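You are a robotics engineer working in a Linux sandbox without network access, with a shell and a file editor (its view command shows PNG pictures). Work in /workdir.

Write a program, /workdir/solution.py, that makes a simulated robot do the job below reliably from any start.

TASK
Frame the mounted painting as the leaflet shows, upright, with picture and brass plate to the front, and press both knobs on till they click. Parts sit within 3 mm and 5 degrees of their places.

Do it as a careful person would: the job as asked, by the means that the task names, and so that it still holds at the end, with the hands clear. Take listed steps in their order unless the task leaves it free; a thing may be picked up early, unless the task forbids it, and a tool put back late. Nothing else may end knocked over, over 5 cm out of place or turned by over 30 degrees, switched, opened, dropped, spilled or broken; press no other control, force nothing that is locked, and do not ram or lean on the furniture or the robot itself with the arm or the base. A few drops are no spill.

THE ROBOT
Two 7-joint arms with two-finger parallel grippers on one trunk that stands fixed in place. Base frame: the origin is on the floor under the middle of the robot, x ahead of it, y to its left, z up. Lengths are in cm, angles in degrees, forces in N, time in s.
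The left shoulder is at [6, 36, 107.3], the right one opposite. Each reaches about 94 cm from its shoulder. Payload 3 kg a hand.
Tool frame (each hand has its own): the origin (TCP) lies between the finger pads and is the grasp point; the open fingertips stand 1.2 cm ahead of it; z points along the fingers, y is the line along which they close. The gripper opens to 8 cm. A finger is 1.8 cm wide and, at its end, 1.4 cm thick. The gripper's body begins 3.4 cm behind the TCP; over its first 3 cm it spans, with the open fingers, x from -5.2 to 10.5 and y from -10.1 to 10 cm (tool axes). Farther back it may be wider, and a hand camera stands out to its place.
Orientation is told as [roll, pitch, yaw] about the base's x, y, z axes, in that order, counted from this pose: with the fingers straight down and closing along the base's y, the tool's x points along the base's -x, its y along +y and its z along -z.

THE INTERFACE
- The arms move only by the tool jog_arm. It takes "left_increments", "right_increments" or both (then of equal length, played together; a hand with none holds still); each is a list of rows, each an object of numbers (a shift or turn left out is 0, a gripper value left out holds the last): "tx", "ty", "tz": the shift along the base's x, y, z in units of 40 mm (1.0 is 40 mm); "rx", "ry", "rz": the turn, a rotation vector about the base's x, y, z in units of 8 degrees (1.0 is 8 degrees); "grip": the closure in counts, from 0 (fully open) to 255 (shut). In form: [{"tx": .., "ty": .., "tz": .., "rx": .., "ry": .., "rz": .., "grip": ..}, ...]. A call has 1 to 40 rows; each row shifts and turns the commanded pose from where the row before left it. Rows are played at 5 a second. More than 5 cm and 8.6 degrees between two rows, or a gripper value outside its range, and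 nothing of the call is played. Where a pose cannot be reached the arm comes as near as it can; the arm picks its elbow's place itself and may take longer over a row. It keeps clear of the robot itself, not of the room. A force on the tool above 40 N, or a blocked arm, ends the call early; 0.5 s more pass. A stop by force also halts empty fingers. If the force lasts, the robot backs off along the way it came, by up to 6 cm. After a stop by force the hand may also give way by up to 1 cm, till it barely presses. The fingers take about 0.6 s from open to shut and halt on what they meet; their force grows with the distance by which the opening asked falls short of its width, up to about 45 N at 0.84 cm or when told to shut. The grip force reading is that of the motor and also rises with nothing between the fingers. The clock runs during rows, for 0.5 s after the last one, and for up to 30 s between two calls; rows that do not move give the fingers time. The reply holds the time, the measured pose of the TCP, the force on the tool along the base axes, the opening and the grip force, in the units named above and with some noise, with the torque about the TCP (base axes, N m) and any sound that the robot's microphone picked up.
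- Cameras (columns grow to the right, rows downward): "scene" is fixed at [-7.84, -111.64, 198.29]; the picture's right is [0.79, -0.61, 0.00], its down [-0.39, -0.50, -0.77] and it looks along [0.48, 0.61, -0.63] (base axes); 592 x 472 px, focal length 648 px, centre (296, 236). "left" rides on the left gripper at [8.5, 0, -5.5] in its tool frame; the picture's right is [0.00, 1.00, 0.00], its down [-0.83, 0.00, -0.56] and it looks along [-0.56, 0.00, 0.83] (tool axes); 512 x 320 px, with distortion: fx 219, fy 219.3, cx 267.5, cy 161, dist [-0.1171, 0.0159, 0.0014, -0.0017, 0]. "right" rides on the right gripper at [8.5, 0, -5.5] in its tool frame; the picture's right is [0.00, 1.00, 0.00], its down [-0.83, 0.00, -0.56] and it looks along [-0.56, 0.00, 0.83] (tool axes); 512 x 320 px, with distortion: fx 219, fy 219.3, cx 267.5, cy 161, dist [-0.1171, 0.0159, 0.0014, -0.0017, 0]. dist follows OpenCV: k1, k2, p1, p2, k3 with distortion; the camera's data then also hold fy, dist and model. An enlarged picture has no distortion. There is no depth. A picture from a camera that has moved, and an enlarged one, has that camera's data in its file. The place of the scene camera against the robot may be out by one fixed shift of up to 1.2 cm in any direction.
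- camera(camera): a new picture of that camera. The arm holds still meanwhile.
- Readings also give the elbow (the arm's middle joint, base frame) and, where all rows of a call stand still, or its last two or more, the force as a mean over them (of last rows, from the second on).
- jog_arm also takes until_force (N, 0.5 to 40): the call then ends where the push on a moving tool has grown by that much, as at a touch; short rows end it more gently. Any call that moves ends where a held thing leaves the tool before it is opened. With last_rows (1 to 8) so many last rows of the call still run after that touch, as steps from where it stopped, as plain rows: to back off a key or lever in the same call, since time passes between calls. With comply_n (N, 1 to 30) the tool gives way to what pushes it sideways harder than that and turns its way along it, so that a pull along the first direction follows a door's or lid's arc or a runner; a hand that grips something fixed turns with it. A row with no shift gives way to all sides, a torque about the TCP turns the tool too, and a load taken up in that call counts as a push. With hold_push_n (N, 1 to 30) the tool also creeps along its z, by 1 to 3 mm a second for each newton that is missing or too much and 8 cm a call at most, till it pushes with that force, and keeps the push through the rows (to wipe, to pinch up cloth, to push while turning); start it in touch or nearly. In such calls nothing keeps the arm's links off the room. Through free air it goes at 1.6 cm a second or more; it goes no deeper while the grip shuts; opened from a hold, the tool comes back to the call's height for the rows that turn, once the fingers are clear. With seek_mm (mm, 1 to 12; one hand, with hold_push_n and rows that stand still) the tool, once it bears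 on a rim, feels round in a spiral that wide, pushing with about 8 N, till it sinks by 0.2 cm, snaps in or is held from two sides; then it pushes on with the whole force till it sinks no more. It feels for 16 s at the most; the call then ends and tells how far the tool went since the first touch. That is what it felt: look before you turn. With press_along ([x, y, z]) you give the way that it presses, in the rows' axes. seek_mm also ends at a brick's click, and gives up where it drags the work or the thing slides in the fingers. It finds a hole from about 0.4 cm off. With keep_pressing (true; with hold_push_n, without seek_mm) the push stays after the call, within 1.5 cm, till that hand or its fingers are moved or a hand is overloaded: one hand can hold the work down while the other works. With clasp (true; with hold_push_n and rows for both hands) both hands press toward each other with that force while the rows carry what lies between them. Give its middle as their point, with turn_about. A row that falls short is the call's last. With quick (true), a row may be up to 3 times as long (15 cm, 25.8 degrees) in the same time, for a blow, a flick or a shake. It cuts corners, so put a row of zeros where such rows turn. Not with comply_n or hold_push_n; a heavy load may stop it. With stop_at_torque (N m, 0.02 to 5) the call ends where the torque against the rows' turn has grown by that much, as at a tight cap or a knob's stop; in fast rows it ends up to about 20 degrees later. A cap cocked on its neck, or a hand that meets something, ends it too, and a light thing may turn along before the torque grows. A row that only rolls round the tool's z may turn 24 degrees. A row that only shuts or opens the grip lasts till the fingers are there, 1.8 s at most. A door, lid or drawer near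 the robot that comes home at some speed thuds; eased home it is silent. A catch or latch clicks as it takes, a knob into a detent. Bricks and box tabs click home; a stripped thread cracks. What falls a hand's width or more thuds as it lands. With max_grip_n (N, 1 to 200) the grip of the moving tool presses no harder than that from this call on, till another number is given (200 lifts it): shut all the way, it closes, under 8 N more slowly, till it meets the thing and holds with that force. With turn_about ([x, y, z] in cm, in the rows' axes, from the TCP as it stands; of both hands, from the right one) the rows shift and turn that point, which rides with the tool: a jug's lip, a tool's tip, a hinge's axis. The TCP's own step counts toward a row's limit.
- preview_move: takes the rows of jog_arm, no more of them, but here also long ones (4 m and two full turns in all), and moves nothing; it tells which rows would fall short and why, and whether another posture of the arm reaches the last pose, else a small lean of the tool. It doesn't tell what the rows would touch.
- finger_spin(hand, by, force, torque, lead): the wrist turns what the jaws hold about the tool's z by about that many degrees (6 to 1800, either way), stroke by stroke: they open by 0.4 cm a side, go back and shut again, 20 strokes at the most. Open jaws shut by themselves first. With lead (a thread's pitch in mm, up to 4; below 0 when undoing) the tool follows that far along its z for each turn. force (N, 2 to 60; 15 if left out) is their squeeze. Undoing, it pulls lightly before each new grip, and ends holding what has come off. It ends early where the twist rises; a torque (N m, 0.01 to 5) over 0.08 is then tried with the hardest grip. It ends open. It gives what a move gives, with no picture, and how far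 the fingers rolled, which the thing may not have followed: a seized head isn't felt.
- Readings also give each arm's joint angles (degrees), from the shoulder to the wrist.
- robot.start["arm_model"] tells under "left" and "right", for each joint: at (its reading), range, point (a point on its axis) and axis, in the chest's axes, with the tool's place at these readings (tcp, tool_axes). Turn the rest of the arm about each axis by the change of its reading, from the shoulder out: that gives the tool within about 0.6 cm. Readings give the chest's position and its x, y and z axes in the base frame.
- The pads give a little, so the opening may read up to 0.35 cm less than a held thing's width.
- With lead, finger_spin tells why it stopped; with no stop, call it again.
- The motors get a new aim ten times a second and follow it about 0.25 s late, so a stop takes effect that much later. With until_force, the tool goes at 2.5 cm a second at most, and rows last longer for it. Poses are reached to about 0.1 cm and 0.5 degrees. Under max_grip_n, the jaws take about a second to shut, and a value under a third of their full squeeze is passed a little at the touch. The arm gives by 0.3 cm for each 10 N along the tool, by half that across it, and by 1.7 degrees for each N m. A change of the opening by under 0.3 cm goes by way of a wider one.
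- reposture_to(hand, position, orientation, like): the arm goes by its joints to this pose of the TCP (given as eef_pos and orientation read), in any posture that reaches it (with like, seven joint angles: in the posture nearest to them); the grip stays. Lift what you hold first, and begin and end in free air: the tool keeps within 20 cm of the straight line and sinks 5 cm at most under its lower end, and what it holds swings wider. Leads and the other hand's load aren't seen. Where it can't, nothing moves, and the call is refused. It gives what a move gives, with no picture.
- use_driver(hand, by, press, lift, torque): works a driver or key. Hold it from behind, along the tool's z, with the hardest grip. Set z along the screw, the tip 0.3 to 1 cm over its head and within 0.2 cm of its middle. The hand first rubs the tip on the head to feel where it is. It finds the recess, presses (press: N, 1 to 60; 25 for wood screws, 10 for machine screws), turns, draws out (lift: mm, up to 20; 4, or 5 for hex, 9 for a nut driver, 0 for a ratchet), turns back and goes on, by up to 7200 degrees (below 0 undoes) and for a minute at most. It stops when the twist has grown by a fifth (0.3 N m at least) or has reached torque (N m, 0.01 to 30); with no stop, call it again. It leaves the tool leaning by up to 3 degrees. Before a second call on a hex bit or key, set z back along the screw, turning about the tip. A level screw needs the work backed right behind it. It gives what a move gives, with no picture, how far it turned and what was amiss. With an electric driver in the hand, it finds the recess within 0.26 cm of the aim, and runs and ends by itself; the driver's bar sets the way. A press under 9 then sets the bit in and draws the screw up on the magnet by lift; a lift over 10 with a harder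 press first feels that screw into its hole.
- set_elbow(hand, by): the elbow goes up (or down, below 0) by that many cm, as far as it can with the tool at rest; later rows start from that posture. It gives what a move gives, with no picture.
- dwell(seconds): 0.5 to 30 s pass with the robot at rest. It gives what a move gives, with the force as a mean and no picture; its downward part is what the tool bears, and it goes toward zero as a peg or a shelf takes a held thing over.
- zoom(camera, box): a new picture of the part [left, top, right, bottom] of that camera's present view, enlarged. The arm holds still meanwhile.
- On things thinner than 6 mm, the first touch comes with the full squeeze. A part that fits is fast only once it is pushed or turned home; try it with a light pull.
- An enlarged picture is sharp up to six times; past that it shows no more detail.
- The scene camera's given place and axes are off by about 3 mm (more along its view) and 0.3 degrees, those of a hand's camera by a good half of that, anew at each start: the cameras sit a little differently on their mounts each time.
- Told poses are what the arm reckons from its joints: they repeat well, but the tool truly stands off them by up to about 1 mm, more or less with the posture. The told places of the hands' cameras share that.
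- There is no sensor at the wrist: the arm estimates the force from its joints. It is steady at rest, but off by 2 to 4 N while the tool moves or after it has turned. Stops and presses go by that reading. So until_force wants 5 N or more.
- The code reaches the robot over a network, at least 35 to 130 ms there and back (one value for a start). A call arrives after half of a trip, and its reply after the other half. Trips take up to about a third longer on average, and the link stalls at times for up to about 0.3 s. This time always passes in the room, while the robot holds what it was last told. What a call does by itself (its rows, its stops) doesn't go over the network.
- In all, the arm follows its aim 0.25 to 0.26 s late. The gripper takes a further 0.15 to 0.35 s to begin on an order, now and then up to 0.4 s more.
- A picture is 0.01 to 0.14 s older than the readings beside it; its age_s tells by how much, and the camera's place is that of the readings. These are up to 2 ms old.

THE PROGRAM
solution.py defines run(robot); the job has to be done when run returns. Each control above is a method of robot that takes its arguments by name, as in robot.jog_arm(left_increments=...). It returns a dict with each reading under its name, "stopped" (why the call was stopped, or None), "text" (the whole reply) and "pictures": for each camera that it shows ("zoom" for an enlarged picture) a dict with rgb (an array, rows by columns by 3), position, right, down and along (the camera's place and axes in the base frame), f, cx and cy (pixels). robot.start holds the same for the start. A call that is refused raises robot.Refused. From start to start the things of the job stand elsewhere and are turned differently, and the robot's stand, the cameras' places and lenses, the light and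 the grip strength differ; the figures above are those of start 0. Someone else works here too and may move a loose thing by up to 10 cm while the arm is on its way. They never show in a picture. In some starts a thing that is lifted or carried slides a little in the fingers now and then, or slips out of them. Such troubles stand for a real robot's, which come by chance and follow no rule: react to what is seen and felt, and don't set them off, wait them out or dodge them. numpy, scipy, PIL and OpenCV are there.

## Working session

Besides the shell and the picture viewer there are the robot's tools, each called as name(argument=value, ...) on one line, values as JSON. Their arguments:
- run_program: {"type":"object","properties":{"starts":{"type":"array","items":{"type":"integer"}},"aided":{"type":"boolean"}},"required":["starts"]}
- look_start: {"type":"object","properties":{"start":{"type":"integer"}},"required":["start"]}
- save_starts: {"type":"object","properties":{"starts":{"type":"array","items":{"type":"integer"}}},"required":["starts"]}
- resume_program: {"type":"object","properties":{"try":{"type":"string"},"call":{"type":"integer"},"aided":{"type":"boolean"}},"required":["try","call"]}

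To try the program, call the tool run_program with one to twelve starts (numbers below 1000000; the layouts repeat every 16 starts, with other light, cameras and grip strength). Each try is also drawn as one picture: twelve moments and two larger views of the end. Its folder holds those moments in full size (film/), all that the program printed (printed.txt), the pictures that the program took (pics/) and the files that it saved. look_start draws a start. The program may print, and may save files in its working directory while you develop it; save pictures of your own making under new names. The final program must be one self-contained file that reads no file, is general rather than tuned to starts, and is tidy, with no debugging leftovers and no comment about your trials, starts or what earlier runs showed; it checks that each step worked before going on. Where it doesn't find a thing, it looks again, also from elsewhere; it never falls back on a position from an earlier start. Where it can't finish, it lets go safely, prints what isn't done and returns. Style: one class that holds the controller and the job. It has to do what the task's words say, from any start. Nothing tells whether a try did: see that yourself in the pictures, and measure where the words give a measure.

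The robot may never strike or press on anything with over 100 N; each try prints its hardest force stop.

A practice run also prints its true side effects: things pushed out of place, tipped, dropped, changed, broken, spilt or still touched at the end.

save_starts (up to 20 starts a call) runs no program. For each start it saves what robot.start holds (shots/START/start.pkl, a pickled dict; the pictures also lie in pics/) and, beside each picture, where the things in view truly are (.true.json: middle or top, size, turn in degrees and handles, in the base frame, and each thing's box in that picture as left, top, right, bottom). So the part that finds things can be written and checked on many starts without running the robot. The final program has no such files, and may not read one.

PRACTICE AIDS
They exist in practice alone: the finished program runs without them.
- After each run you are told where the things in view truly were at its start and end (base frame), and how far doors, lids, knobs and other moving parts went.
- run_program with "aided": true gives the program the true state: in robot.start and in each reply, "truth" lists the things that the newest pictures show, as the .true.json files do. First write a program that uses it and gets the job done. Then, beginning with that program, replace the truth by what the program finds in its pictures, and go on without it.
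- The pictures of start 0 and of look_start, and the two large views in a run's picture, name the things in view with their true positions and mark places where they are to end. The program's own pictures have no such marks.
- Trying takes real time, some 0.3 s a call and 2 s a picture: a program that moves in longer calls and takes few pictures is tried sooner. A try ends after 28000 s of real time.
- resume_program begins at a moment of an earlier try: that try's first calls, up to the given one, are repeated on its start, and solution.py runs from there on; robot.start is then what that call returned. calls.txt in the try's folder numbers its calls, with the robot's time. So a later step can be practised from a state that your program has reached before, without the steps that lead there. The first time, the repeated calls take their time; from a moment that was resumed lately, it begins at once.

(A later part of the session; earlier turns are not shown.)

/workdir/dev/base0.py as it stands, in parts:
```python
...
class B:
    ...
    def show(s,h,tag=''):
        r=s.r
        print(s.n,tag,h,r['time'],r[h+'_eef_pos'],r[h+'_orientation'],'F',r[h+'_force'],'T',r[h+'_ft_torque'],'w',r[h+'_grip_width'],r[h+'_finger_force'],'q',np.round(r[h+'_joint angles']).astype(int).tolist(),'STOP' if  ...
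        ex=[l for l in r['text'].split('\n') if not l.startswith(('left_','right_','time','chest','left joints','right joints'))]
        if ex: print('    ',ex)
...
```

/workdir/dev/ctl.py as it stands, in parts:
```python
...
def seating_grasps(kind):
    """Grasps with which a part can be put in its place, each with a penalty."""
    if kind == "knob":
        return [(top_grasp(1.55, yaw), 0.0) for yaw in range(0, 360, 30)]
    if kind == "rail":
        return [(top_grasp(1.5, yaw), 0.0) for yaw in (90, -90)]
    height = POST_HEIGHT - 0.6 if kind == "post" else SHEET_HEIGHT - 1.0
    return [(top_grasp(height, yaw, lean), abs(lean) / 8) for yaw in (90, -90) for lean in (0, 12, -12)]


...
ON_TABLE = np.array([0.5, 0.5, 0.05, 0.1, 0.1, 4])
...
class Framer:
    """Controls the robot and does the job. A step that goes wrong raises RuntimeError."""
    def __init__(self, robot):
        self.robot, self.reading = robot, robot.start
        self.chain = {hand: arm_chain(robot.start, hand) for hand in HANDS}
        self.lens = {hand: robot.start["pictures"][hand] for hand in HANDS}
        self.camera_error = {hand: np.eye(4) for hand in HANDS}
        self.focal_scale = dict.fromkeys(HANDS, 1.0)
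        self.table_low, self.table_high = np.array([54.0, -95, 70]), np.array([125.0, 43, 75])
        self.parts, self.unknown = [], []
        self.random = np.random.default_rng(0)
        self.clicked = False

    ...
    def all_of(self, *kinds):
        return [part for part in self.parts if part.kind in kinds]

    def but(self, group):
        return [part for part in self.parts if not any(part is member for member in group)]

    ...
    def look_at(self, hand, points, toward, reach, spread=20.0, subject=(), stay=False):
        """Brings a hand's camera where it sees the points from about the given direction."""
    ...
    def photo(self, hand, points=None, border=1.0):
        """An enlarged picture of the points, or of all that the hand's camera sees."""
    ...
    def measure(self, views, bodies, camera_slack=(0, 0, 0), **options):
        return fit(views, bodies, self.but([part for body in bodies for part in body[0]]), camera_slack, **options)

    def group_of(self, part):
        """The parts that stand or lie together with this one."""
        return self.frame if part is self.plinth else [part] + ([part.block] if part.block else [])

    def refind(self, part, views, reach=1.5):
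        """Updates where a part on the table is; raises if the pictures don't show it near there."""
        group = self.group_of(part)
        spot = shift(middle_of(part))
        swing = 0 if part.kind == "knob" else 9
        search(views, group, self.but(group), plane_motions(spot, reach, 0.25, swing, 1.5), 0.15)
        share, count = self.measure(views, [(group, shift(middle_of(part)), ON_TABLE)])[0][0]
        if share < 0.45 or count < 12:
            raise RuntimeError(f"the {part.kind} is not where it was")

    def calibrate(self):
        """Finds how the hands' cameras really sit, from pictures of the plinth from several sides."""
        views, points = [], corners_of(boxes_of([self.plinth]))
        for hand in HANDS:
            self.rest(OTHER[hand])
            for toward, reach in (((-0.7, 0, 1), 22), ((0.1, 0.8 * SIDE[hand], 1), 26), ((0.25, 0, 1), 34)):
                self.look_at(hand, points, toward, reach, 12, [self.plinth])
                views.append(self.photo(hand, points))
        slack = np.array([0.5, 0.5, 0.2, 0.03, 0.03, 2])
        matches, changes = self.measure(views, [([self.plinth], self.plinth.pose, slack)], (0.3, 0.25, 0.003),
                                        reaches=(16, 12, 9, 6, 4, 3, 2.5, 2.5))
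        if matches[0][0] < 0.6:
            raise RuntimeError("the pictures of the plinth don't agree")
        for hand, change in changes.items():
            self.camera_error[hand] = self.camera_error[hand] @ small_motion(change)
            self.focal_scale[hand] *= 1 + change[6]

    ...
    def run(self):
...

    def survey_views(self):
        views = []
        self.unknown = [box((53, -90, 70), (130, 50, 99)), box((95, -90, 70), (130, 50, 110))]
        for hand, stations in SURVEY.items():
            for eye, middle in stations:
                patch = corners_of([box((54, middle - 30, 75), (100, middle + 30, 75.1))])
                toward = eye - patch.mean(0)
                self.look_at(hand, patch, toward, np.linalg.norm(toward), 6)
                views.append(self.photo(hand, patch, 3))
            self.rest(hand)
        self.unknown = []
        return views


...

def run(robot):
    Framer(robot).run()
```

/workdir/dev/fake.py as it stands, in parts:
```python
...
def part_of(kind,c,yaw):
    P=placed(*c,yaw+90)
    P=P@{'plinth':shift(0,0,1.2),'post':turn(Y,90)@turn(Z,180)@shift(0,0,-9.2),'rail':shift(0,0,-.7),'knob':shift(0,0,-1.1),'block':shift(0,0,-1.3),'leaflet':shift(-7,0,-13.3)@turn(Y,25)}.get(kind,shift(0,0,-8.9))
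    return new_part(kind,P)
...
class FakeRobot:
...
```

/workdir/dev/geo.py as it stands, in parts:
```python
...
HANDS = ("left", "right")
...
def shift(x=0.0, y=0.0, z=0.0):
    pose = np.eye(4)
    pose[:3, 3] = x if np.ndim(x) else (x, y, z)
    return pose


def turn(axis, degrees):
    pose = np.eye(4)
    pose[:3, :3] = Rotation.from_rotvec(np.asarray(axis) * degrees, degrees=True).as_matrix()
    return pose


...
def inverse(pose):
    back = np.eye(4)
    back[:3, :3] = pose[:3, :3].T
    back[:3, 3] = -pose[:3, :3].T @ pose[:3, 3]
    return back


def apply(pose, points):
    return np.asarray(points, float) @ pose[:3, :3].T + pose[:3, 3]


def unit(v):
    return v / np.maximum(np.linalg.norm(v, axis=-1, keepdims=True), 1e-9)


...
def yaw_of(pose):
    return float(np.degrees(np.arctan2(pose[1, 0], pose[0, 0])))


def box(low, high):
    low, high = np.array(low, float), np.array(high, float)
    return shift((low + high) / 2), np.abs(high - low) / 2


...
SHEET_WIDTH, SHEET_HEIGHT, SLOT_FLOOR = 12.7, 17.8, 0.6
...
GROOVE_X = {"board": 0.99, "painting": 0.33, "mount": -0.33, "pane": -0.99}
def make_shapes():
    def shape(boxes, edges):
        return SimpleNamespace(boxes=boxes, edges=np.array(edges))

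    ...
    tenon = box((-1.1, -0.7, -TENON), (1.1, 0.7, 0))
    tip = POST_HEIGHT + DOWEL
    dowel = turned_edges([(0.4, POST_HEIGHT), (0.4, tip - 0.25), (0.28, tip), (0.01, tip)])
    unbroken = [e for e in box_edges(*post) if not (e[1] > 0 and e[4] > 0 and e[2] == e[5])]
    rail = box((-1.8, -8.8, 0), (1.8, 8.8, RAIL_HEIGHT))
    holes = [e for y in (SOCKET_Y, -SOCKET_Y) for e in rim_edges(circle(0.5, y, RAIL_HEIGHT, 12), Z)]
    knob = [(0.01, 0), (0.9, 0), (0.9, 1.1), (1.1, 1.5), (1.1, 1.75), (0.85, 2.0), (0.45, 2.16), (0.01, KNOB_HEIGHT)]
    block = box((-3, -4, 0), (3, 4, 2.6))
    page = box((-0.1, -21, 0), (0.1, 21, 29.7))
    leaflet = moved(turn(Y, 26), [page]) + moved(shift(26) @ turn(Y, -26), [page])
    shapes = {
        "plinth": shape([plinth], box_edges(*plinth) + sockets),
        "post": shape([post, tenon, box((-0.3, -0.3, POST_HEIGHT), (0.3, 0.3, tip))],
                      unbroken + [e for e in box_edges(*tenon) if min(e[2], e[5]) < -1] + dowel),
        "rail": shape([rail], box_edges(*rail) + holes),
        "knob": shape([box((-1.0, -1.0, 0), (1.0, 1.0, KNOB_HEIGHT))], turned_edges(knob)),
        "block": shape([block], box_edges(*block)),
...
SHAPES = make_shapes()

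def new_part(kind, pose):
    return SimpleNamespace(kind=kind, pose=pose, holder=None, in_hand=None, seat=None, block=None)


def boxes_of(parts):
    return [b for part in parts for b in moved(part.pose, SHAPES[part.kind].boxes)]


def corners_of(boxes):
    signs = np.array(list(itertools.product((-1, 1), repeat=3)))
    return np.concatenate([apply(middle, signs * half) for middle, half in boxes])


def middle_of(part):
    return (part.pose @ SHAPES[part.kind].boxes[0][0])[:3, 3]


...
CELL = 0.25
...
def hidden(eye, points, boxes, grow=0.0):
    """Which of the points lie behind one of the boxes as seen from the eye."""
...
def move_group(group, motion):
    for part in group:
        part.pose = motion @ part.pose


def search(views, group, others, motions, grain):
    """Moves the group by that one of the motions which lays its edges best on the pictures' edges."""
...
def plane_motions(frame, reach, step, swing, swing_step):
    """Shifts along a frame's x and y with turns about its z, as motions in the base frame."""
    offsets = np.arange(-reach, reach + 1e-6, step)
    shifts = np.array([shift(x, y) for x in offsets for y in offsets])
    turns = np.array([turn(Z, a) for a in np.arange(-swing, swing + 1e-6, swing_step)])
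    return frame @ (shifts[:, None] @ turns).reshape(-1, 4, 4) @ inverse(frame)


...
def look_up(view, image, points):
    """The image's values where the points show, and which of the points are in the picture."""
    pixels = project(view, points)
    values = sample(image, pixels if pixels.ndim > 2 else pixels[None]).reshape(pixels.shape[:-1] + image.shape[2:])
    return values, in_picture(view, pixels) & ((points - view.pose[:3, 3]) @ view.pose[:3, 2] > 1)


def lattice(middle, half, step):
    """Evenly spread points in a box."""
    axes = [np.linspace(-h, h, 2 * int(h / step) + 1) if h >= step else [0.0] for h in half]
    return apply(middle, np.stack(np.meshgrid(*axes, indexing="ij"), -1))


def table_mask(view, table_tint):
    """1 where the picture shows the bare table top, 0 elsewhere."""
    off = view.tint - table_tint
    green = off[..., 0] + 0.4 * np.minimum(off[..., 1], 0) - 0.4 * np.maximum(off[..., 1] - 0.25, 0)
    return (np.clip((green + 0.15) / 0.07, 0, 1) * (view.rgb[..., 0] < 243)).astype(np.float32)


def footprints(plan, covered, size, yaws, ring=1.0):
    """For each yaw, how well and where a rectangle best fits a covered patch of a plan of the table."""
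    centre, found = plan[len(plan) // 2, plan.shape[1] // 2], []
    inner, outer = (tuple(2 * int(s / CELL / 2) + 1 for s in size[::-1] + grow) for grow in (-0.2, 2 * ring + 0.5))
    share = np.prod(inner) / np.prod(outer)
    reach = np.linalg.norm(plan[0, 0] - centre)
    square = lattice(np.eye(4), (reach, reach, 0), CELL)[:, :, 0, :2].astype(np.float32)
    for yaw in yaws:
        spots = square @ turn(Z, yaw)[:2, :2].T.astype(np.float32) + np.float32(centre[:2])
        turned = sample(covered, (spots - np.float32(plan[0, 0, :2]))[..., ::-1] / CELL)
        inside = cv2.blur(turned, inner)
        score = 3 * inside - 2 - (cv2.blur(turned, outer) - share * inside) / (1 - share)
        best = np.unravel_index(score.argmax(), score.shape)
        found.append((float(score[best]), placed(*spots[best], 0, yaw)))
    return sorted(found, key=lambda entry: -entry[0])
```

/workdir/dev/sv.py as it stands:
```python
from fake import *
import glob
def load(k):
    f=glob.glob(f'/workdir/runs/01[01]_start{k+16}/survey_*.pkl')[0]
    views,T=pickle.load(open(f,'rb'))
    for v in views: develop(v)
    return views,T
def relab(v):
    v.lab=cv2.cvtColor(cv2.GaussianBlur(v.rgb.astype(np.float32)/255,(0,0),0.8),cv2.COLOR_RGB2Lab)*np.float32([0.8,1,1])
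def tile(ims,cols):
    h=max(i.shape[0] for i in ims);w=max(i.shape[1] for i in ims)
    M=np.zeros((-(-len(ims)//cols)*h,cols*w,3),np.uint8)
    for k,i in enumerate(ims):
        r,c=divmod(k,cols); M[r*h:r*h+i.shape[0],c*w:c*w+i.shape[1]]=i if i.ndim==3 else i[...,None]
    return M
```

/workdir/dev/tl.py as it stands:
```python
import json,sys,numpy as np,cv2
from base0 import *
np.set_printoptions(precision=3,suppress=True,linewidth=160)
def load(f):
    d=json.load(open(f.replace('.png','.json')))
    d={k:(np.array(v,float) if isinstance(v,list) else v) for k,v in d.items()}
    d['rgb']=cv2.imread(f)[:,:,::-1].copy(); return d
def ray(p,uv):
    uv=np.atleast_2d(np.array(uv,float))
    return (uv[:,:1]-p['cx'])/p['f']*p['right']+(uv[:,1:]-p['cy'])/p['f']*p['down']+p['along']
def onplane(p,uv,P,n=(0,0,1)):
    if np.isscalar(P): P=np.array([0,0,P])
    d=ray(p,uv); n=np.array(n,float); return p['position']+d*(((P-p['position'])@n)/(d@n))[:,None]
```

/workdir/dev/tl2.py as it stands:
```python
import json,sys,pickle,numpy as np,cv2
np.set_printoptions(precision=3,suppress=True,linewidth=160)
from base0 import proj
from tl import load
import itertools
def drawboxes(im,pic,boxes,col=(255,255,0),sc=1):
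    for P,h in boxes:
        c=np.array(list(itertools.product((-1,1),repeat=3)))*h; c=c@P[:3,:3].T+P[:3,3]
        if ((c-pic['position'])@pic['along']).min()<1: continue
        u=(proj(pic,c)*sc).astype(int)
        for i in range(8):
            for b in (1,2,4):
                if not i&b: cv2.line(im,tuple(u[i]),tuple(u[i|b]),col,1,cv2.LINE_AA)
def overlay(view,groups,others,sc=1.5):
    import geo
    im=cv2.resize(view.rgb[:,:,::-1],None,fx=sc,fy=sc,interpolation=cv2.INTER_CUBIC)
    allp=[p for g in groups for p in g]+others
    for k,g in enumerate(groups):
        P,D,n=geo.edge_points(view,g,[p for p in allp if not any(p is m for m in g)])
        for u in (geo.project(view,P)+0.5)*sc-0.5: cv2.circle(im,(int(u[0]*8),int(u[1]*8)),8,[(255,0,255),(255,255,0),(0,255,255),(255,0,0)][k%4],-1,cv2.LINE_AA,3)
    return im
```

View /tmp/a.png

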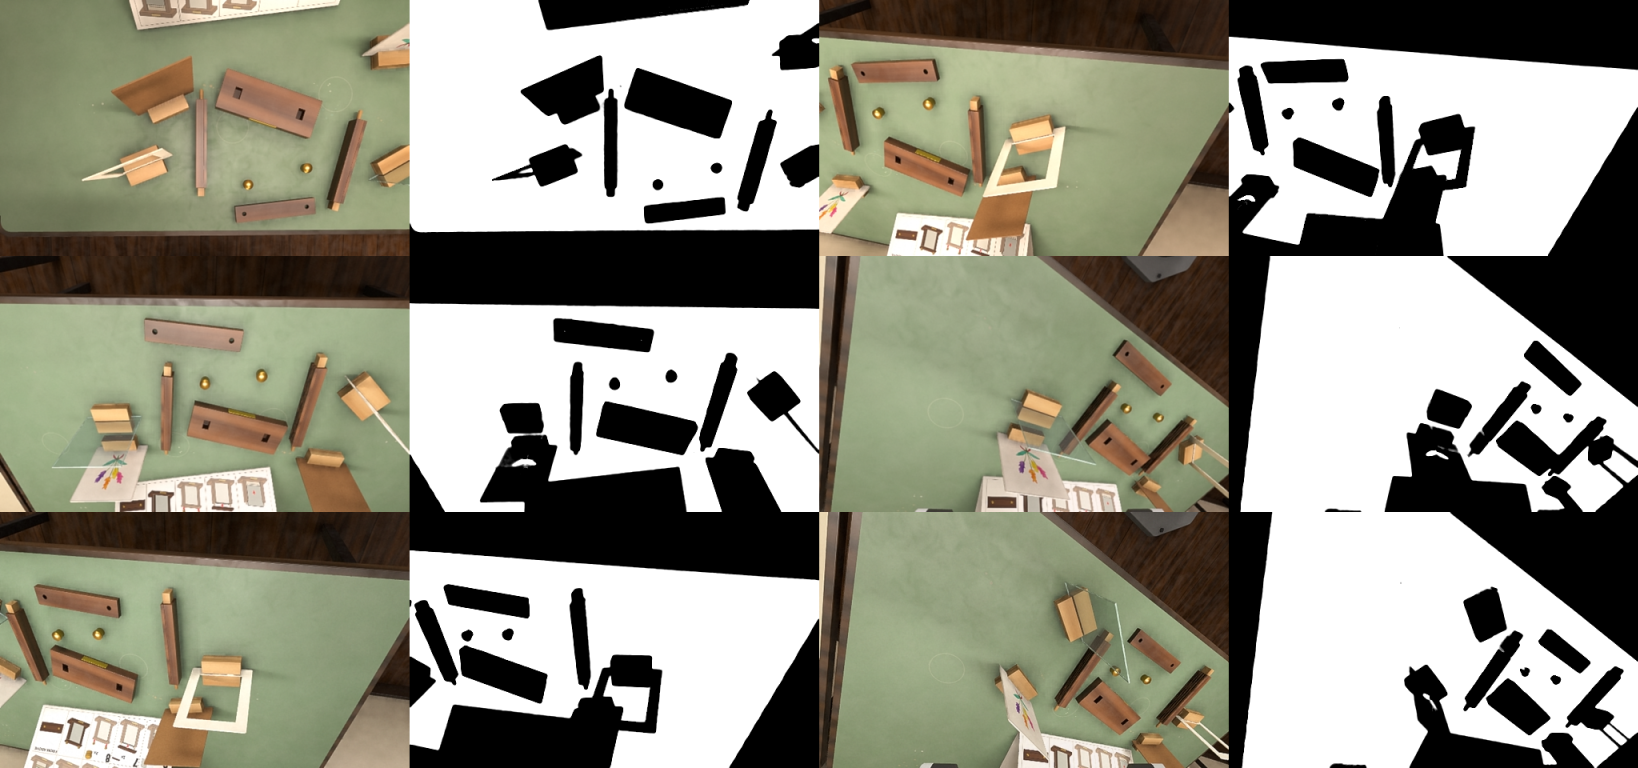

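```bash
cd /workdir/dev; python3 - <<'E'
s=open('ctl.py').read()
a=s.index("    def refind(self, part, views"); b=s.index("    def calibrate(self):")
s=s[:a]+'''    def misfit(self, group, views):
        """The area by which the outline of a group on the table differs from what the pictures show."""
        solid = SHAPES[group[-1].kind if group[0].block else group[0].kind].boxes[0]
        middle = (group[0].block or group[0]).pose @ solid[0]
        inner = lattice(middle, np.maximum(solid[1] - 0.45, 0), 0.4).reshape(-1, 3)
        inner = inner[inner[:, 2] < inner[:, 2].min() + 0.3]
        around = lattice(middle, solid[1] + 1.6, 0.4).reshape(-1, 3)
        around = around[np.abs(around[:, 2] - self.table_high[2]) <= 0.2]
        around = around[((around[:, :2] > self.table_low[:2] + 2.2) & (around[:, :2] < self.table_high[:2] - 2.2)).all(1)]
        wrong = []
        for view in views:
            bare = table_mask(view, self.table_tint[view.camera])
            missing, inside = look_up(view, bare, inner)
            if inside.mean() > 0.3:
                clear, shown = look_up(view, bare, around)
                shown &= ~hidden(view.pose[:3, 3], around, boxes_of(self.but(group) + group) + view.robot, 0.45)
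                wrong.append(0.16 * (missing[inside].sum() + (1 - clear[shown]).sum()))
        return float(np.median(wrong)) if wrong else 99.0

    def match(self, part, views, reach=1.5, swing=9):
        """Fits a part on the table to the pictures; returns how well it fits, from 0 to 1."""
        group, spot = self.group_of(part), shift(middle_of(part))
        search(views, group, self.but(group), plane_motions(spot, reach, 0.25, swing, 1.5), 0.15)
        share, count = self.measure(views, [(group, shift(middle_of(part)), ON_TABLE)])[0][0]
        return share * min(1, count / 20) / (1 + (self.misfit(group, views) / 1.5) ** 2)

    def refind(self, part, views, reach=1.5):
        """Updates where a part on the table is; raises if the pictures don't show it near there."""
        before = part.pose
        if self.match(part, views, reach, 0 if part.kind == "knob" else 9) < 0.4:
            move_group(self.group_of(part), before @ inverse(part.pose))
            raise RuntimeError(f"the {part.kind} is not where it was")

'''+s[b:]
a=s.index("    def survey_views(self):")
s=s[:a]+'''    def map_table(self, views):
        """Finds the table's colour and edges; returns a plan of it and which of its cells are covered."""
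        middle = lattice(shift(75, -12, self.table_high[2]), (18, 50, 0), 1.0).reshape(-1, 3)
        for hand in HANDS:
            tints = [look_up(view, view.tint, middle) for view in views if view.camera == hand]
            self.table_tint[hand] = np.median(np.concatenate([tint[shown] for tint, shown in tints]), 0)
        plan = lattice(shift(82, -15, self.table_high[2] + 0.7), (34, 68, 0), CELL)[:, :, 0]
        looks = np.array([look_up(view, table_mask(view, self.table_tint[view.camera]), plan) for view in views])
        bare = np.minimum((looks[:, 0] * looks[:, 1]).sum(0) / np.clip(looks[:, 1].sum(0) / 3, 1, 1.5), 1)
        xs, ys = plan[bare.mean(1) > 0.3, 0, 0], plan[0, bare.mean(0) > 0.3, 1]
        self.table_low[:2], self.table_high[1] = (xs[0] - 1.3, ys[0] - 1.3), ys[-1] + 1.3
        on_table = (plan[..., 0] > xs[0]) & (plan[..., 1] > ys[0]) & (plan[..., 1] < ys[-1])
        return plan, ((1 - bare) * on_table * looks[:, 1].any(0)).astype(np.float32)

    def locate(self, part, views, plan, covered):
        """Finds a part among the covered cells that nothing known accounts for; tells whether it did."""
        group = self.group_of(part)
        known = [b for other in self.but(group) if not other.holder for b in boxes_of([other])[:1]]
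        covered = covered * ~under(plan, known, 0.3)
        trials = []
        for rest, size in resting_poses(part.kind):
            yaws = {"knob": [0], "leaflet": range(-45, 46, 2)}.get(part.kind, range(-90, 90, 3))
            trials += [(score, shift(0, 0, self.table_high[2]) @ spot @ rest)
                       for score, spot in footprints(plan, covered, size, yaws)[:2]]
        results = []
        for score, pose in trials:
            if score > max(0.2, max(trial[0] for trial in trials) - 0.15):
                move_group(group, pose @ inverse(part.pose))
                results.append((self.match(part, views, 1.0, 3), part.pose))
        quality, pose = max(results, key=lambda result: result[0], default=(0, part.pose))
        move_group(group, pose @ inverse(part.pose))
        return quality

'''+s[a:]
s=s.replace("        self.parts, self.unknown = [], []\n","        self.table_tint = {}\n        self.parts, self.unknown = [], []\n")
open('ctl.py','w').write(s)
s=open('geo.py').read()
s=s.replace('''def new_part(kind, pose):''','''def resting_poses(kind):
    """The ways in which a part can rest on the table, each with the size of its footprint."""
    if kind == "leaflet":
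        return [(shift(-4), np.array([8, 42.0]))]
    turns = [np.eye(4)]
    if kind == "post":
        turns = [turn(Y, end) @ turn(Z, face) for end in (90, -90) for face in (0, 90)]
    middle, half = SHAPES[kind].boxes[0]
    sizes = [2 * np.abs(spin[:3, :3]) @ half for spin in turns]
    return [(shift(0, 0, size[2] / 2) @ spin @ inverse(middle), size[:2]) for spin, size in zip(turns, sizes)]


def new_part(kind, pose):''')
s=s.replace('''def footprints(plan''','''def under(plan, boxes, grow):
    """Which cells of a plan lie under one of the boxes."""
    mask = np.zeros(plan.shape[:2], np.uint8)
    for middle, half in boxes:
        cells = (corners_of([(middle, half + grow)])[:, :2] - plan[0, 0, :2]) / CELL
        cv2.fillConvexPoly(mask, cv2.convexHull(cells[:, ::-1].round().astype(np.int32)), 1)
    return mask > 0


def footprints(plan''')
open('geo.py','w').write(s)
E
cat > see2.py <<'E'
from sv import *
from tl2 import overlay
import sys
sys.modules['geo']=S
def err(p,T):
    c=[(np.linalg.norm(np.array(t['centre'])[:2]-middle_of(p)[:2]),t) for k,t in T if k==p.kind]
    if not c: return ''
    d,t=min(c,key=lambda e:e[0]); q=part_of(p.kind,t['centre'],t['yaw'])
    ax=2 if p.kind=='post' else 0
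    return np.r_[middle_of(p)-middle_of(q),np.degrees(np.arccos(np.clip(p.pose[:3,ax]@q.pose[:3,ax],-1,1)))]
if __name__=='__main__':
  for k in map(int,sys.argv[1:]):
    views,T=load(k); T=[(key[0],t) for key,(n,t) in T.items()]
    f=Framer(FakeRobot(k)); t0=time.process_time()
    plan,cov=f.map_table(views)
    for kind in ('leaflet','plinth','rail','post','post','block','block','block','block','knob','knob'):
        p=new_part(kind,np.eye(4)); f.parts.append(p); q=f.locate(p,views,plan,cov)
        print(k,kind,round(q,2),'misfit',round(f.misfit([p],views),2),middle_of(p),err(p,T))
    print(time.process_time()-t0)
    cv2.imwrite('/tmp/a.png',tile([overlay(v,[[p] for p in f.parts],[],1) for v in views],3))
E
python3 see2.py 6 4
```

```text
Traceback (most recent call last):
  File "/workdir/dev/see2.py", line 17, in <module>
    p=new_part(kind,np.eye(4)); f.parts.append(p); q=f.locate(p,views,plan,cov)
                                                     ~~~~~~~~^^^^^^^^^^^^^^^^^^
  File "/tmp/sol_fake.py", line 1346, in locate
    group = self.group_of(part)
  File "/tmp/sol_fake.py", line 918, in group_of
    return self.frame if part is self.plinth else [part] + ([part.block] if part.block else [])
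                                 ^^^^^^^^^^^
  File "/tmp/sol_fake.py", line 680, in plinth
    return self.all_of("plinth")[0]
           ~~~~~~~~~~~~~~~~~~~~~^^^
IndexError: list index out of range
```

View /tmp/a.png

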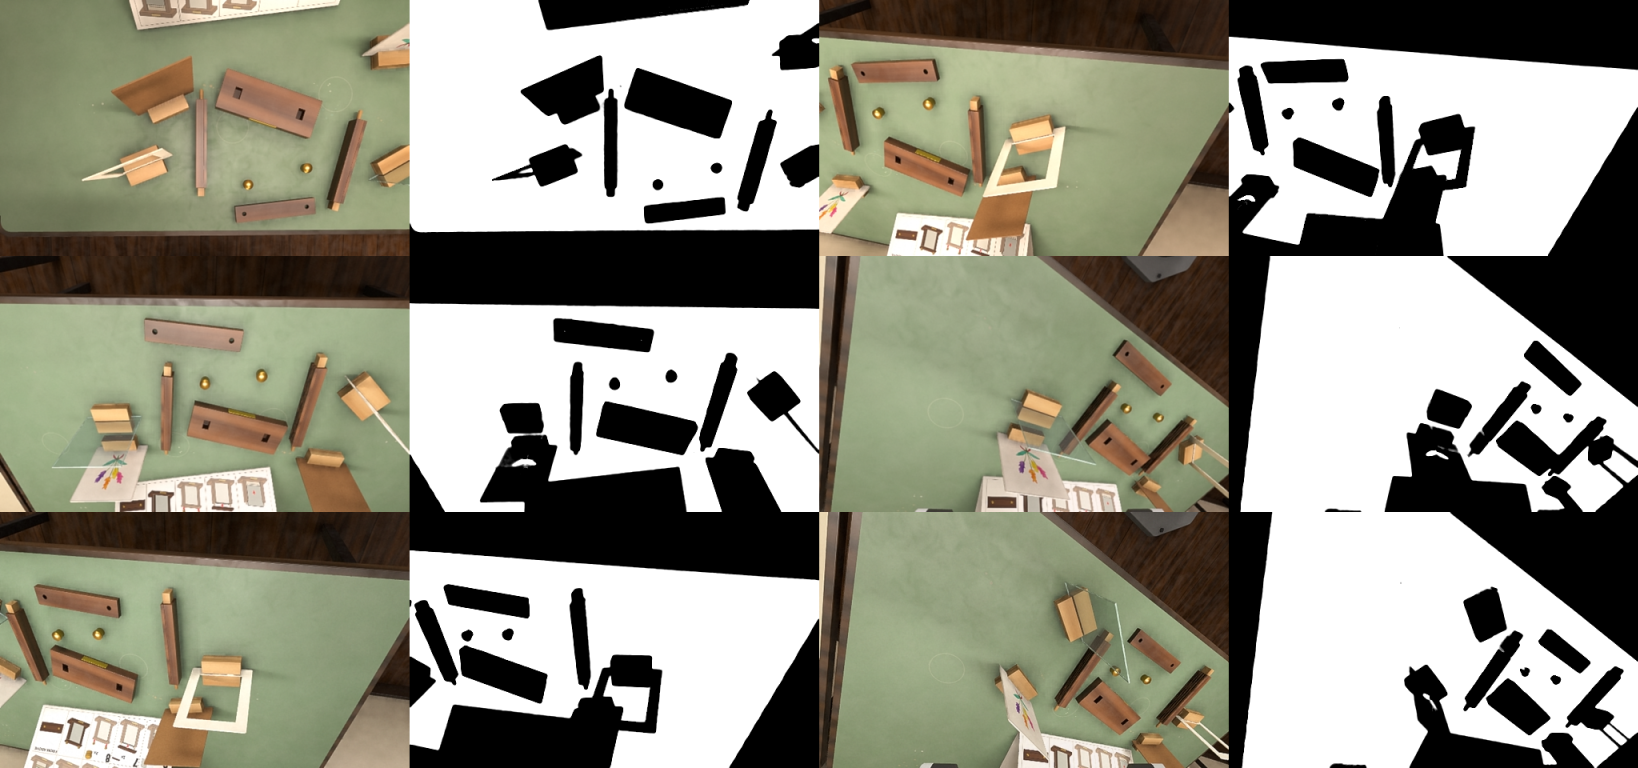

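```bash
cd /workdir/dev; python3 - <<'E'
s=open('ctl.py').read()
s=s.replace("return self.frame if part is self.plinth else","return self.frame if part.kind == \"plinth\" else")
open('ctl.py','w').write(s)
E
python3 see2.py 6 4
```

```text
6 leaflet 0.04 misfit 5.63 [104.185  -4.611  88.455] Traceback (most recent call last):
  File "/workdir/dev/see2.py", line 17, in <module>
    p=new_part(kind,np.eye(4)); f.parts.append(p); q=f.locate(p,views,plan,cov)
                                                     ~~~~~~~~^^^^^^^^^^^^^^^^^^
  File "/tmp/sol_fake.py", line 1358, in locate
    results.append((self.match(part, views, 1.0, 3), part.pose))
                    ~~~~~~~~~~^^^^^^^^^^^^^^^^^^^^^
  File "/tmp/sol_fake.py", line 944, in match
    return share * min(1, count / 20) / (1 + (self.misfit(group, views) / 1.5) ** 2)
                                              ~~~~~~~~~~~^^^^^^^^^^^^^^
  File "/tmp/sol_fake.py", line 934, in misfit
    clear, shown = look_up(view, bare, around)
                   ~~~~~~~^^^^^^^^^^^^^^^^^^^^
  File "/tmp/sol_fake.py", line 539, in look_up
    values = sample(image, pixels if pixels.ndim > 2 else pixels[None]).reshape(pixels.shape[:-1] + image.shape[2:])
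             ~~~~~~^^^^^^^^^^^^^^^^^^^^^^^^^^^^^^^^^^^^^^^^^^^^^^^^^^^^
  File "/tmp/sol_fake.py", line 357, in sample
    flat = pixels.reshape(-1, pixels.shape[-2], 2).astype(np.float32)
           ~~~~~~~~~~~~~~^^^^^^^^^^^^^^^^^^^^^^^^^
ValueError: cannot reshape array of size 0 into shape (0,2)
```

```bash
cd /workdir/dev; python3 - <<'E'
s=open('ctl.py').read()
a=s.index("    def misfit(self, group, views):"); b=s.index("        wrong = []\n")
s=s[:a]+'''    def misfit(self, group, views):
        """The area by which the outline of a group on the table differs from what the pictures show."""
        middle, half = boxes_of([group[0].block or group[0]])[0]
        reach = np.linalg.norm(half) + 2
        spots = lattice(shift(*middle[:2, 3], self.table_high[2]), (reach, reach, 0), 0.4).reshape(-1, 3)
        outside = (np.abs(apply(inverse(middle), spots + 0.6 * Z)) - half).max(1)
        on_table = ((spots[:, :2] > self.table_low[:2] + 2.2) & (spots[:, :2] < self.table_high[:2] - 2.2)).all(1)
        inner, around = spots[outside < -0.35] + 0.6 * Z, spots[(outside < 1.6) & on_table]
        if not len(inner) or not len(around):
            return 0.0
'''+s[b:]
open('ctl.py','w').write(s)
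E
python3 see2.py 6 4
```

```text
6 leaflet 0.65 misfit 0.0 [104.185  -4.611  88.455] 
6 plinth 0.74 misfit 0.52 [ 80.749 -16.347  76.161] [ 0.049 -0.047 -0.039  0.399]
6 rail 0.73 misfit 0.02 [ 62.155 -13.342  75.844] [ 0.155 -0.042  0.144  0.381]
6 post 0.84 misfit 0.03 [ 73.813 -36.017  76.487] [ 0.113 -0.02  -0.113  0.257]
6 post 0.23 misfit 2.26 [75.676 -0.681 76.576] [-0.024  0.019 -0.024  0.077]
6 block 0.78 misfit 0.31 [ 78.227 -54.233  76.367] [ 0.027 -0.033  0.067  0.203]
6 block 0.33 misfit 1.9 [65.742  9.634 76.335] [-12.458  63.834   0.035  41.08 ]
6 block 0.18 misfit 2.37 [84.48   6.391 76.386] [ 6.28  60.591  0.086 27.315]
6 block 0.1 misfit 3.74 [ 95.507 -34.172  76.285] [17.307 20.028 -0.015 43.903]
6 knob 0.62 misfit 0.03 [86.634 11.681 76.123] [15.434 19.181  0.023 16.012]
6 knob 0.0 misfit 0.0 [112.011   8.008  76.1  ] [40.811 15.508  0.    17.   ]
11.472673227
4 leaflet 0.68 misfit 0.0 [102.521 -24.949  88.361] 
4 plinth 0.13 misfit 3.06 [ 79.835 -15.335  76.234] [ 0.035 -0.035  0.034  0.074]
4 rail 0.77 misfit 0.09 [ 60.483 -24.855  75.67 ] [ 0.083 -0.055 -0.03   0.364]
4 post 0.82 misfit 0.01 [ 76.109 -30.583  76.512] [-0.092  0.099 -0.088  0.545]
4 post 0.72 misfit 0.13 [74.054 -1.353 76.473] [-0.046  0.044 -0.127  0.586]
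4 block 0.68 misfit 0.26 [ 77.995 -42.921  76.298] [ 0.095 -0.021 -0.002  0.518]
4 block 0.15 misfit 2.88 [71.532  9.401 76.295] [-6.368 52.301 -0.005 42.366]
4 block 0.14 misfit 2.61 [88.586  6.464 76.355] [ 2.386 48.864  0.055 10.229]
4 block 0.3 misfit 1.67 [ 85.945 -42.437  76.174] [-0.255 -0.037 -0.126  2.161]
4 knob 0.7 misfit 0.02 [ 87.127 -47.443  76.171] [ 17.827 -24.943   0.071   0.873]
4 knob 0.01 misfit 3.8 [108.325  -2.795  76.1  ] [40.825  8.705 -0.    21.232]
11.890837725999999
```

View /tmp/a.png

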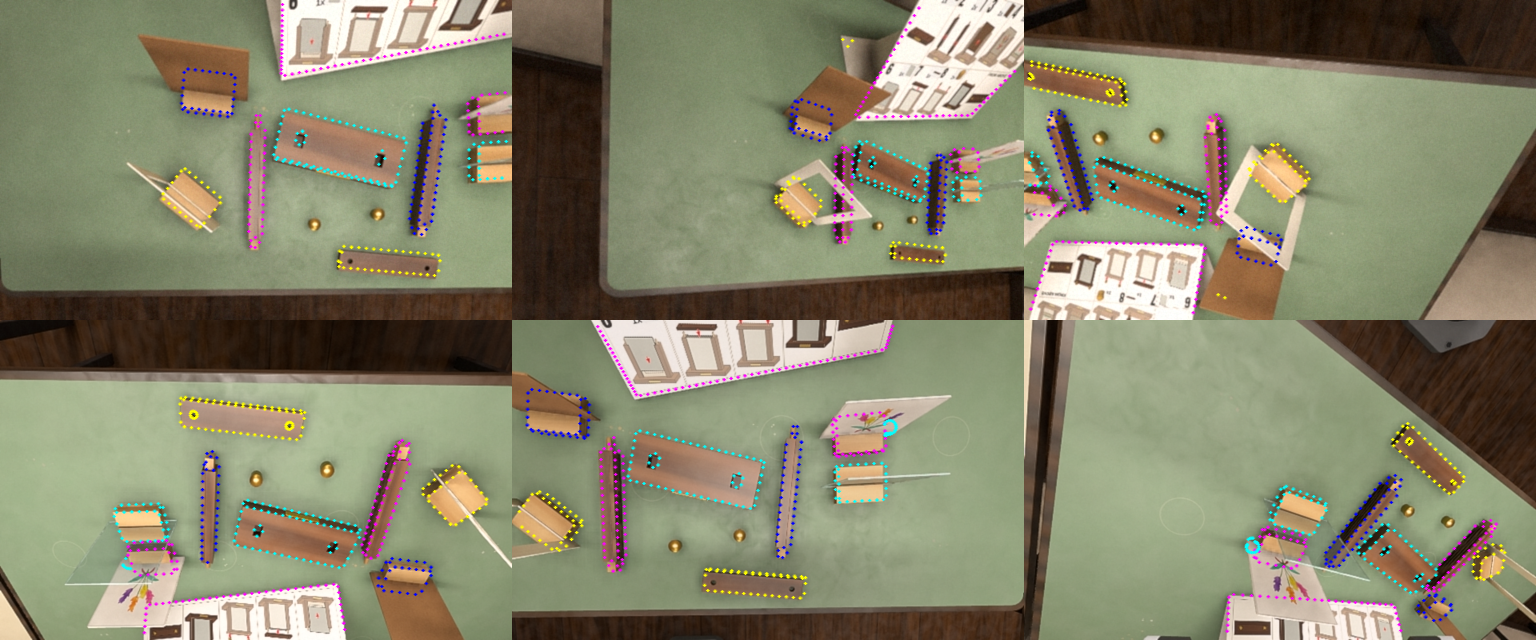

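```bash
cd /workdir/dev; python3 - <<'E'
s=open('ctl.py').read()
a=s.index("    def map_table(self, views):"); b=s.index("def run(robot):")
s=s[:a]+'''    def mask(self, view, what="table"):
        """1 where the picture shows the bare table top (or brass, or brown board), 0 elsewhere."""
        green, yellow = np.moveaxis(view.tint - self.table_tint[view.camera], -1, 0)
        if what == "brass":
            return np.float32((yellow > 0.3) & (yellow > -1.3 * green))
        if what == "brown":
            return np.float32(green < -0.36)
        if what == "paint":
            return np.float32((green > 0.1) | (yellow < -0.45) | (yellow > 0.4))
        green = green + 0.4 * np.minimum(yellow, 0) - 0.4 * np.maximum(yellow - 0.25, 0)
        return np.float32(np.clip((green + 0.15) / 0.07, 0, 1) * (view.rgb[..., 0] < 243))

    def shares(self, views, what, pose, points):
        """For each view that faces a part's front (-x), the share of its points that show a colour."""
        points, found = apply(pose, points).reshape(-1, 3), []
        for view in views:
            values, shown = look_up(view, self.mask(view, what), points)
            if shown.mean() > 0.5 and unit(points.mean(0) - view.pose[:3, 3]) @ pose[:3, 0] > 0.2:
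                found.append(float(values[shown].mean()))
        return found

    def map_table(self, views):
        """Finds the table's colour and edges; returns a plan of it, and how covered and brassy its cells are."""
        middle = lattice(shift(75, -12, self.table_high[2]), (18, 50, 0), 1.0).reshape(-1, 3)
        for hand in {view.camera for view in views} - set(self.table_tint):
            tints = [look_up(view, view.tint, middle) for view in views if view.camera == hand]
            self.table_tint[hand] = np.median(np.concatenate([tint[shown] for tint, shown in tints]), 0)
        plan = lattice(shift(82, -15, self.table_high[2] + 0.9), (34, 68, 0), CELL)[:, :, 0]
        looks = [look_up(view, np.dstack([self.mask(view), self.mask(view, "brass")]), plan) for view in views]
        count = sum(shown.astype(int) for _, shown in looks)
        bare, brass = np.moveaxis(sum(values * shown[..., None] for values, shown in looks), -1, 0)
        bare = np.minimum(bare / np.clip(count / 3, 1, 1.5), 1)
        xs, ys = plan[bare.mean(1) > 0.3, 0, 0], plan[0, bare.mean(0) > 0.3, 1]
        self.table_low[:2], self.table_high[1] = (xs[0] - 1.3, ys[0] - 1.3), ys[-1] + 1.3
        covered = (1 - bare) * (plan[..., 0] > xs[0]) * (plan[..., 1] > ys[0]) * (plan[..., 1] < ys[-1]) * (count > 0)
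        return plan, np.float32(covered), np.float32(covered * np.minimum(2 * brass / np.maximum(count, 2), 1))

    def locate(self, part, views, plan, covered):
        """Finds a part among the covered cells that nothing known accounts for; tells whether it did."""
        group = self.group_of(part)
        known = [boxes_of([other])[0] for other in self.but(group) if not other.holder]
        covered = covered * ~under(plan, known, 0.3)
        trials = []
        for rest, size in resting_poses(part.kind):
            yaws = {"knob": [0], "leaflet": range(-45, 46, 2)}.get(part.kind, range(-90, 90, 3))
            trials += [(score, shift(0, 0, self.table_high[2]) @ spot @ rest)
                       for score, spot in footprints(plan, covered, size, yaws)[:1]]
        results = []
        for score, pose in trials:
            if score > max(0.0, max(trial[0] for trial in trials) - 0.15):
                move_group(group, pose @ inverse(part.pose))
                results.append((self.match(part, views, 1.0, 3), part.pose))
        if results:
            move_group(group, max(results, key=lambda result: result[0])[1] @ inverse(part.pose))
        return bool(results)

    def stock_blocks(self, views):
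        """Tells from the pictures which of the missing sheets stands in which block."""
        kinds = [kind for kind in GROOVE_X if not self.all_of(kind)]
        blocks = [block for block in self.all_of("block") if not any(part.block is block for part in self.parts)]
        window = lattice(shift(0, 0, 10), (0, 3, 4.5), 0.3)
        border = np.concatenate([lattice(shift(0, y, 11), (0, 0, 5), 0.3) for y in (-5.6, 5.6)])
        trials = []
        for block in blocks:
            pose = block.pose @ shift(0, 0, SLOT_FLOOR)
            sides = [pose, pose @ turn(Z, 180)]
            clear, edge, brown = (sum((self.shares(views, what, side, points) for side in sides), []) or [0.5]
                                  for what, points in (("table", window), ("table", border), ("brown", window)))
            clear, edge, brown = min(1.5 * max(clear), 1), min(1.5 * max(edge), 1), np.median(brown)
            costs = {"board": clear + edge + 1 - brown, "painting": clear + edge + brown,
                     "mount": 1 - clear + edge, "pane": 2 - clear - edge}
            kind = min(kinds, key=costs.get, default=None)
            if kind and costs[kind] < 0.9:
                sheet = new_part(kind, pose)
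                sheet.block, before = block, block.pose
                if kind == "painting" and max(self.shares(views, "paint", pose, window), default=0) < 0.03:
                    sheet.pose = sides[1]
                quality = self.match(sheet, views)
                trials.append((quality - costs[kind], sheet, block.pose))
                block.pose = before
        for _, sheet, pose in sorted(trials, key=lambda trial: -trial[0]):
            if not self.all_of(sheet.kind):
                sheet.block.pose = pose
                self.parts.append(sheet)

    def read_table(self, views):
        """Checks the known parts against the pictures, and looks for those that are missing."""
        plan, covered, brassy = self.map_table(views)
        for part in self.loose():
            if self.match(part, views, 0.5, 0) < 0.3:
                if part.kind == "plinth":
                    self.locate(part, views, plan, covered)
                else:
                    self.parts = self.but(self.group_of(part))
        for kind, count in KIT.items():
            for _ in range(count - len(self.all_of(kind))):
                part = new_part(kind, np.eye(4))
                self.parts.append(part)
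                if not self.locate(part, views, plan, brassy if kind == "knob" else covered):
                    self.parts.pop()
                elif kind == "plinth" and max(self.shares(views, "brass", part.pose, PLATE), default=0) < 0.2:
                    part.pose = part.pose @ turn(Z, 180)
            if kind == "block":
                self.stock_blocks(views)
        loose = self.loose()
        self.measure(views, [(self.group_of(part), shift(middle_of(part)), ON_TABLE) for part in loose], (0.2, 0.2, 0.002))
        for part in loose:
            if self.match(part, views, 0, 0) < 0.3 and not (part.kind == "plinth" and len(self.frame) > 1):
                self.parts = self.but(self.group_of(part))

    def loose(self):
        """One part of each group that stands on the table by itself."""
        return [part for part in self.parts if part.holder is None and part.seat is None
                and not any(other.block is part for other in self.parts)]

    def survey_views(self):
        views = []
        self.unknown = [box((53, -90, 70), (130, 50, 99)), box((95, -90, 70), (130, 50, 110))]
        for hand, stations in SURVEY.items():
            for eye, middle in stations:
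                patch = corners_of([box((54, middle - 30, 75), (100, middle + 30, 75.1))])
                toward = eye - patch.mean(0)
                self.look_at(hand, patch, toward, np.linalg.norm(toward), 6)
                views.append(self.photo(hand, patch, 3))
            self.rest(hand)
        self.unknown = []
        return views


KIT = {"leaflet": 1, "plinth": 1, "block": 4, "rail": 1, "post": 2, "knob": 2}
PLATE = lattice(shift(-4, 0, -1.2), (0, 2, 0.3), 0.25)
SURVEY = {"left": [((72, 0, 122), -2), ((66, 30, 120), 8), ((48, 14, 116), 4)],
          "right": [((52, -22, 118), -24), ((74, -26, 122), -28), ((64, -62, 118), -42)]}


'''+s[b:]
s=s.replace("bare = table_mask(view, self.table_tint[view.camera])\n","bare = self.mask(view)\n")
open('ctl.py','w').write(s)
s=open('geo.py').read()
a=s.index("def table_mask("); b=s.index("def under(")
s=s[:a]+s[b:]
s=s.replace("page = box((-0.1, -21, 0), (0.1, 21, 29.7))","page = box((-0.1, -21.6, 0), (0.1, 21.6, 30.5))")
s=s.replace('''    turns = [np.eye(4)]
''','''    if kind == "knob":
        return [(np.eye(4), np.array([1.5, 1.5]))]
    turns = [np.eye(4)]
''')
open('geo.py','w').write(s)
E
cat > see2.py <<'E'
from sv import *
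from tl2 import overlay
import sys
sys.modules['geo']=S
def err(p,T):
    c=[(np.linalg.norm(np.array(t['centre'])[:2]-middle_of(p)[:2]),t) for k,t in T if k==p.kind]
    if not c: return np.zeros(4)
    d,t=min(c,key=lambda e:e[0]); q=part_of(p.kind,t['centre'],t['yaw'])
    ax=2 if p.kind in('post','knob') else 0
    e=np.r_[middle_of(p)-middle_of(q),np.degrees(np.arccos(np.clip(p.pose[:3,ax]@q.pose[:3,ax],-1,1)))]
    if p.kind=='post': e[3]=max(e[3],np.degrees(np.arccos(min(1,abs(p.pose[:3,0]@q.pose[:3,0])))))
    return e
if __name__=='__main__':
  for k in map(int,sys.argv[1:]):
    views,T=load(k); T=[(key[0],t) for key,(n,t) in T.items()]
    f=Framer(FakeRobot(k)); t0=time.process_time()
    f.read_table(views); t=time.process_time()-t0
    pickle.dump(f.parts,open(f'/workdir/dev/lay{k}.pkl','wb'))
    print(k,len(f.parts),f'{t:.0f}s',' '.join(f"{p.kind[:4]} {f.match(p,views,0,0):.2f}"+(f" !{err(p,T).round(1)}" if np.abs(err(p,T)/[.35,.35,.35,2.5]).max()>1 else '') for p in f.loose()),'| leaf',f.all_of('leaflet') and (f.all_of('leaflet')[0].pose[:2,3].round(),round(yaw_of(f.all_of('leaflet')[0].pose))))
    cv2.imwrite(f'/tmp/s{k}.png',tile([overlay(v,[[p] for p in f.parts],[],1) for v in views],3))
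E
export OMP_NUM_THREADS=1 OPENBLAS_NUM_THREADS=1; (python3 see2.py 0 1 2 3 4 5 6 7 > /tmp/f1.txt &  sleep 1; python3 see2.py 8 9 10 11 12 13 14 15 > /tmp/f2.txt; wait); cat /tmp/f1.txt /tmp/f2.txt
```

```text
0 14 13s leaf 0.90 plin 0.99 bloc 0.62 ![-10.   58.9   0.1   4.7] pane 0.97 boar 0.97 pain 0.96 rail 0.99 post 0.96 post 0.99 knob 0.97 knob 0.96 | leaf (array([ 99., -18.]), -7)
1 13 12s leaf 0.81 plin 0.98 pane 0.97 moun 1.00 boar 1.00 rail 1.00 post 1.00 post 0.99 knob 0.95 knob 0.97 | leaf (array([101.,  -7.]), -6)
2 15 13s leaf 0.89 plin 1.00 moun 0.99 pane 0.97 boar 0.95 pain 0.97 rail 1.00 post 1.00 post 0.96 knob 0.96 knob 0.99 | leaf (array([ 97., -13.]), -10)
3 13 11s leaf 0.79 plin 0.99 moun 1.00 boar 0.99 pane 0.96 rail 0.99 post 1.00 post 0.99 knob 0.99 knob 0.96 | leaf (array([ 95., -17.]), 4)
4 15 12s leaf 0.84 plin 0.99 moun 0.98 pane 0.98 boar 0.97 pain 0.96 rail 1.00 post 0.99 post 0.98 knob 0.98 knob 0.94 | leaf (array([ 96., -27.]), 12)
5 13 13s leaf 0.93 plin 0.99 moun 0.98 pane 0.98 boar 0.97 rail 0.97 post 0.99 post 0.99 knob 0.94 knob 0.97 | leaf (array([99., -3.]), -12)
6 15 13s leaf 0.90 plin 0.99 moun 0.99 pane 0.99 boar 0.97 pain 0.99 rail 0.97 post 1.00 post 0.99 knob 0.97 knob 0.96 | leaf (array([98., -4.]), -3)
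7 14 13s leaf 0.79 plin 1.00 bloc 0.63 ![26.9 11.5 -0.2 25.5] pane 0.97 moun 0.97 boar 0.95 rail 0.96 post 0.99 post 0.99 knob 0.97 knob 0.98 | leaf (array([101., -11.]), 4)
8 15 13s leaf 0.77 plin 0.99 pane 0.97 boar 0.98 moun 0.98 pain 0.96 rail 0.99 post 1.00 post 0.99 knob 0.98 knob 0.97 | leaf (array([ 94., -26.]), 1)
9 15 13s leaf 0.87 plin 1.00 moun 0.91 boar 0.95 pane 0.94 pain 1.00 rail 0.96 post 0.99 post 0.95 knob 0.93 knob 0.95 | leaf (array([98., -8.]), 4)
10 13 12s leaf 0.84 plin 0.99 moun 0.97 pane 0.98 boar 0.95 rail 0.96 post 0.99 post 0.95 knob 0.99 knob 0.93 | leaf (array([ 96., -25.]), -4)
11 13 12s leaf 0.88 plin 0.98 moun 0.98 pane 0.96 pain 0.98 boar 0.94 rail 0.99 post 0.98 post 1.00 | leaf (array([ 98., -16.]), 11)
12 15 12s leaf 0.96 plin 0.98 pane 0.98 boar 0.99 moun 0.95 pain 0.99 rail 1.00 post 0.99 post 0.99 knob 0.95 knob 0.97 | leaf (array([ 97., -19.]), -15)
13 13 13s leaf 0.80 plin 0.99 pane 0.97 moun 0.97 boar 0.96 rail 1.00 post 0.98 post 0.99 knob 1.00 knob 0.95 | leaf (array([ 98., -18.]), -6)
14 13 13s leaf 0.87 plin 0.99 pane 0.96 moun 0.97 boar 0.98 rail 0.99 post 1.00 post 1.00 knob 0.93 knob 0.96 | leaf (array([101.,  -9.]), 8)
15 13 13s leaf 0.84 plin 0.99 boar 0.99 pane 0.98 moun 0.95 ![-0.5  0.1  0.4  1.3] rail 1.00 ![-0.4 -0.1  0.2  0. ] post 0.99 ![-0.4  0.1  0.3  0.3] post 0.98 knob 0.95 knob 0.99 | leaf (array([ 97., -21.]), -2)
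```

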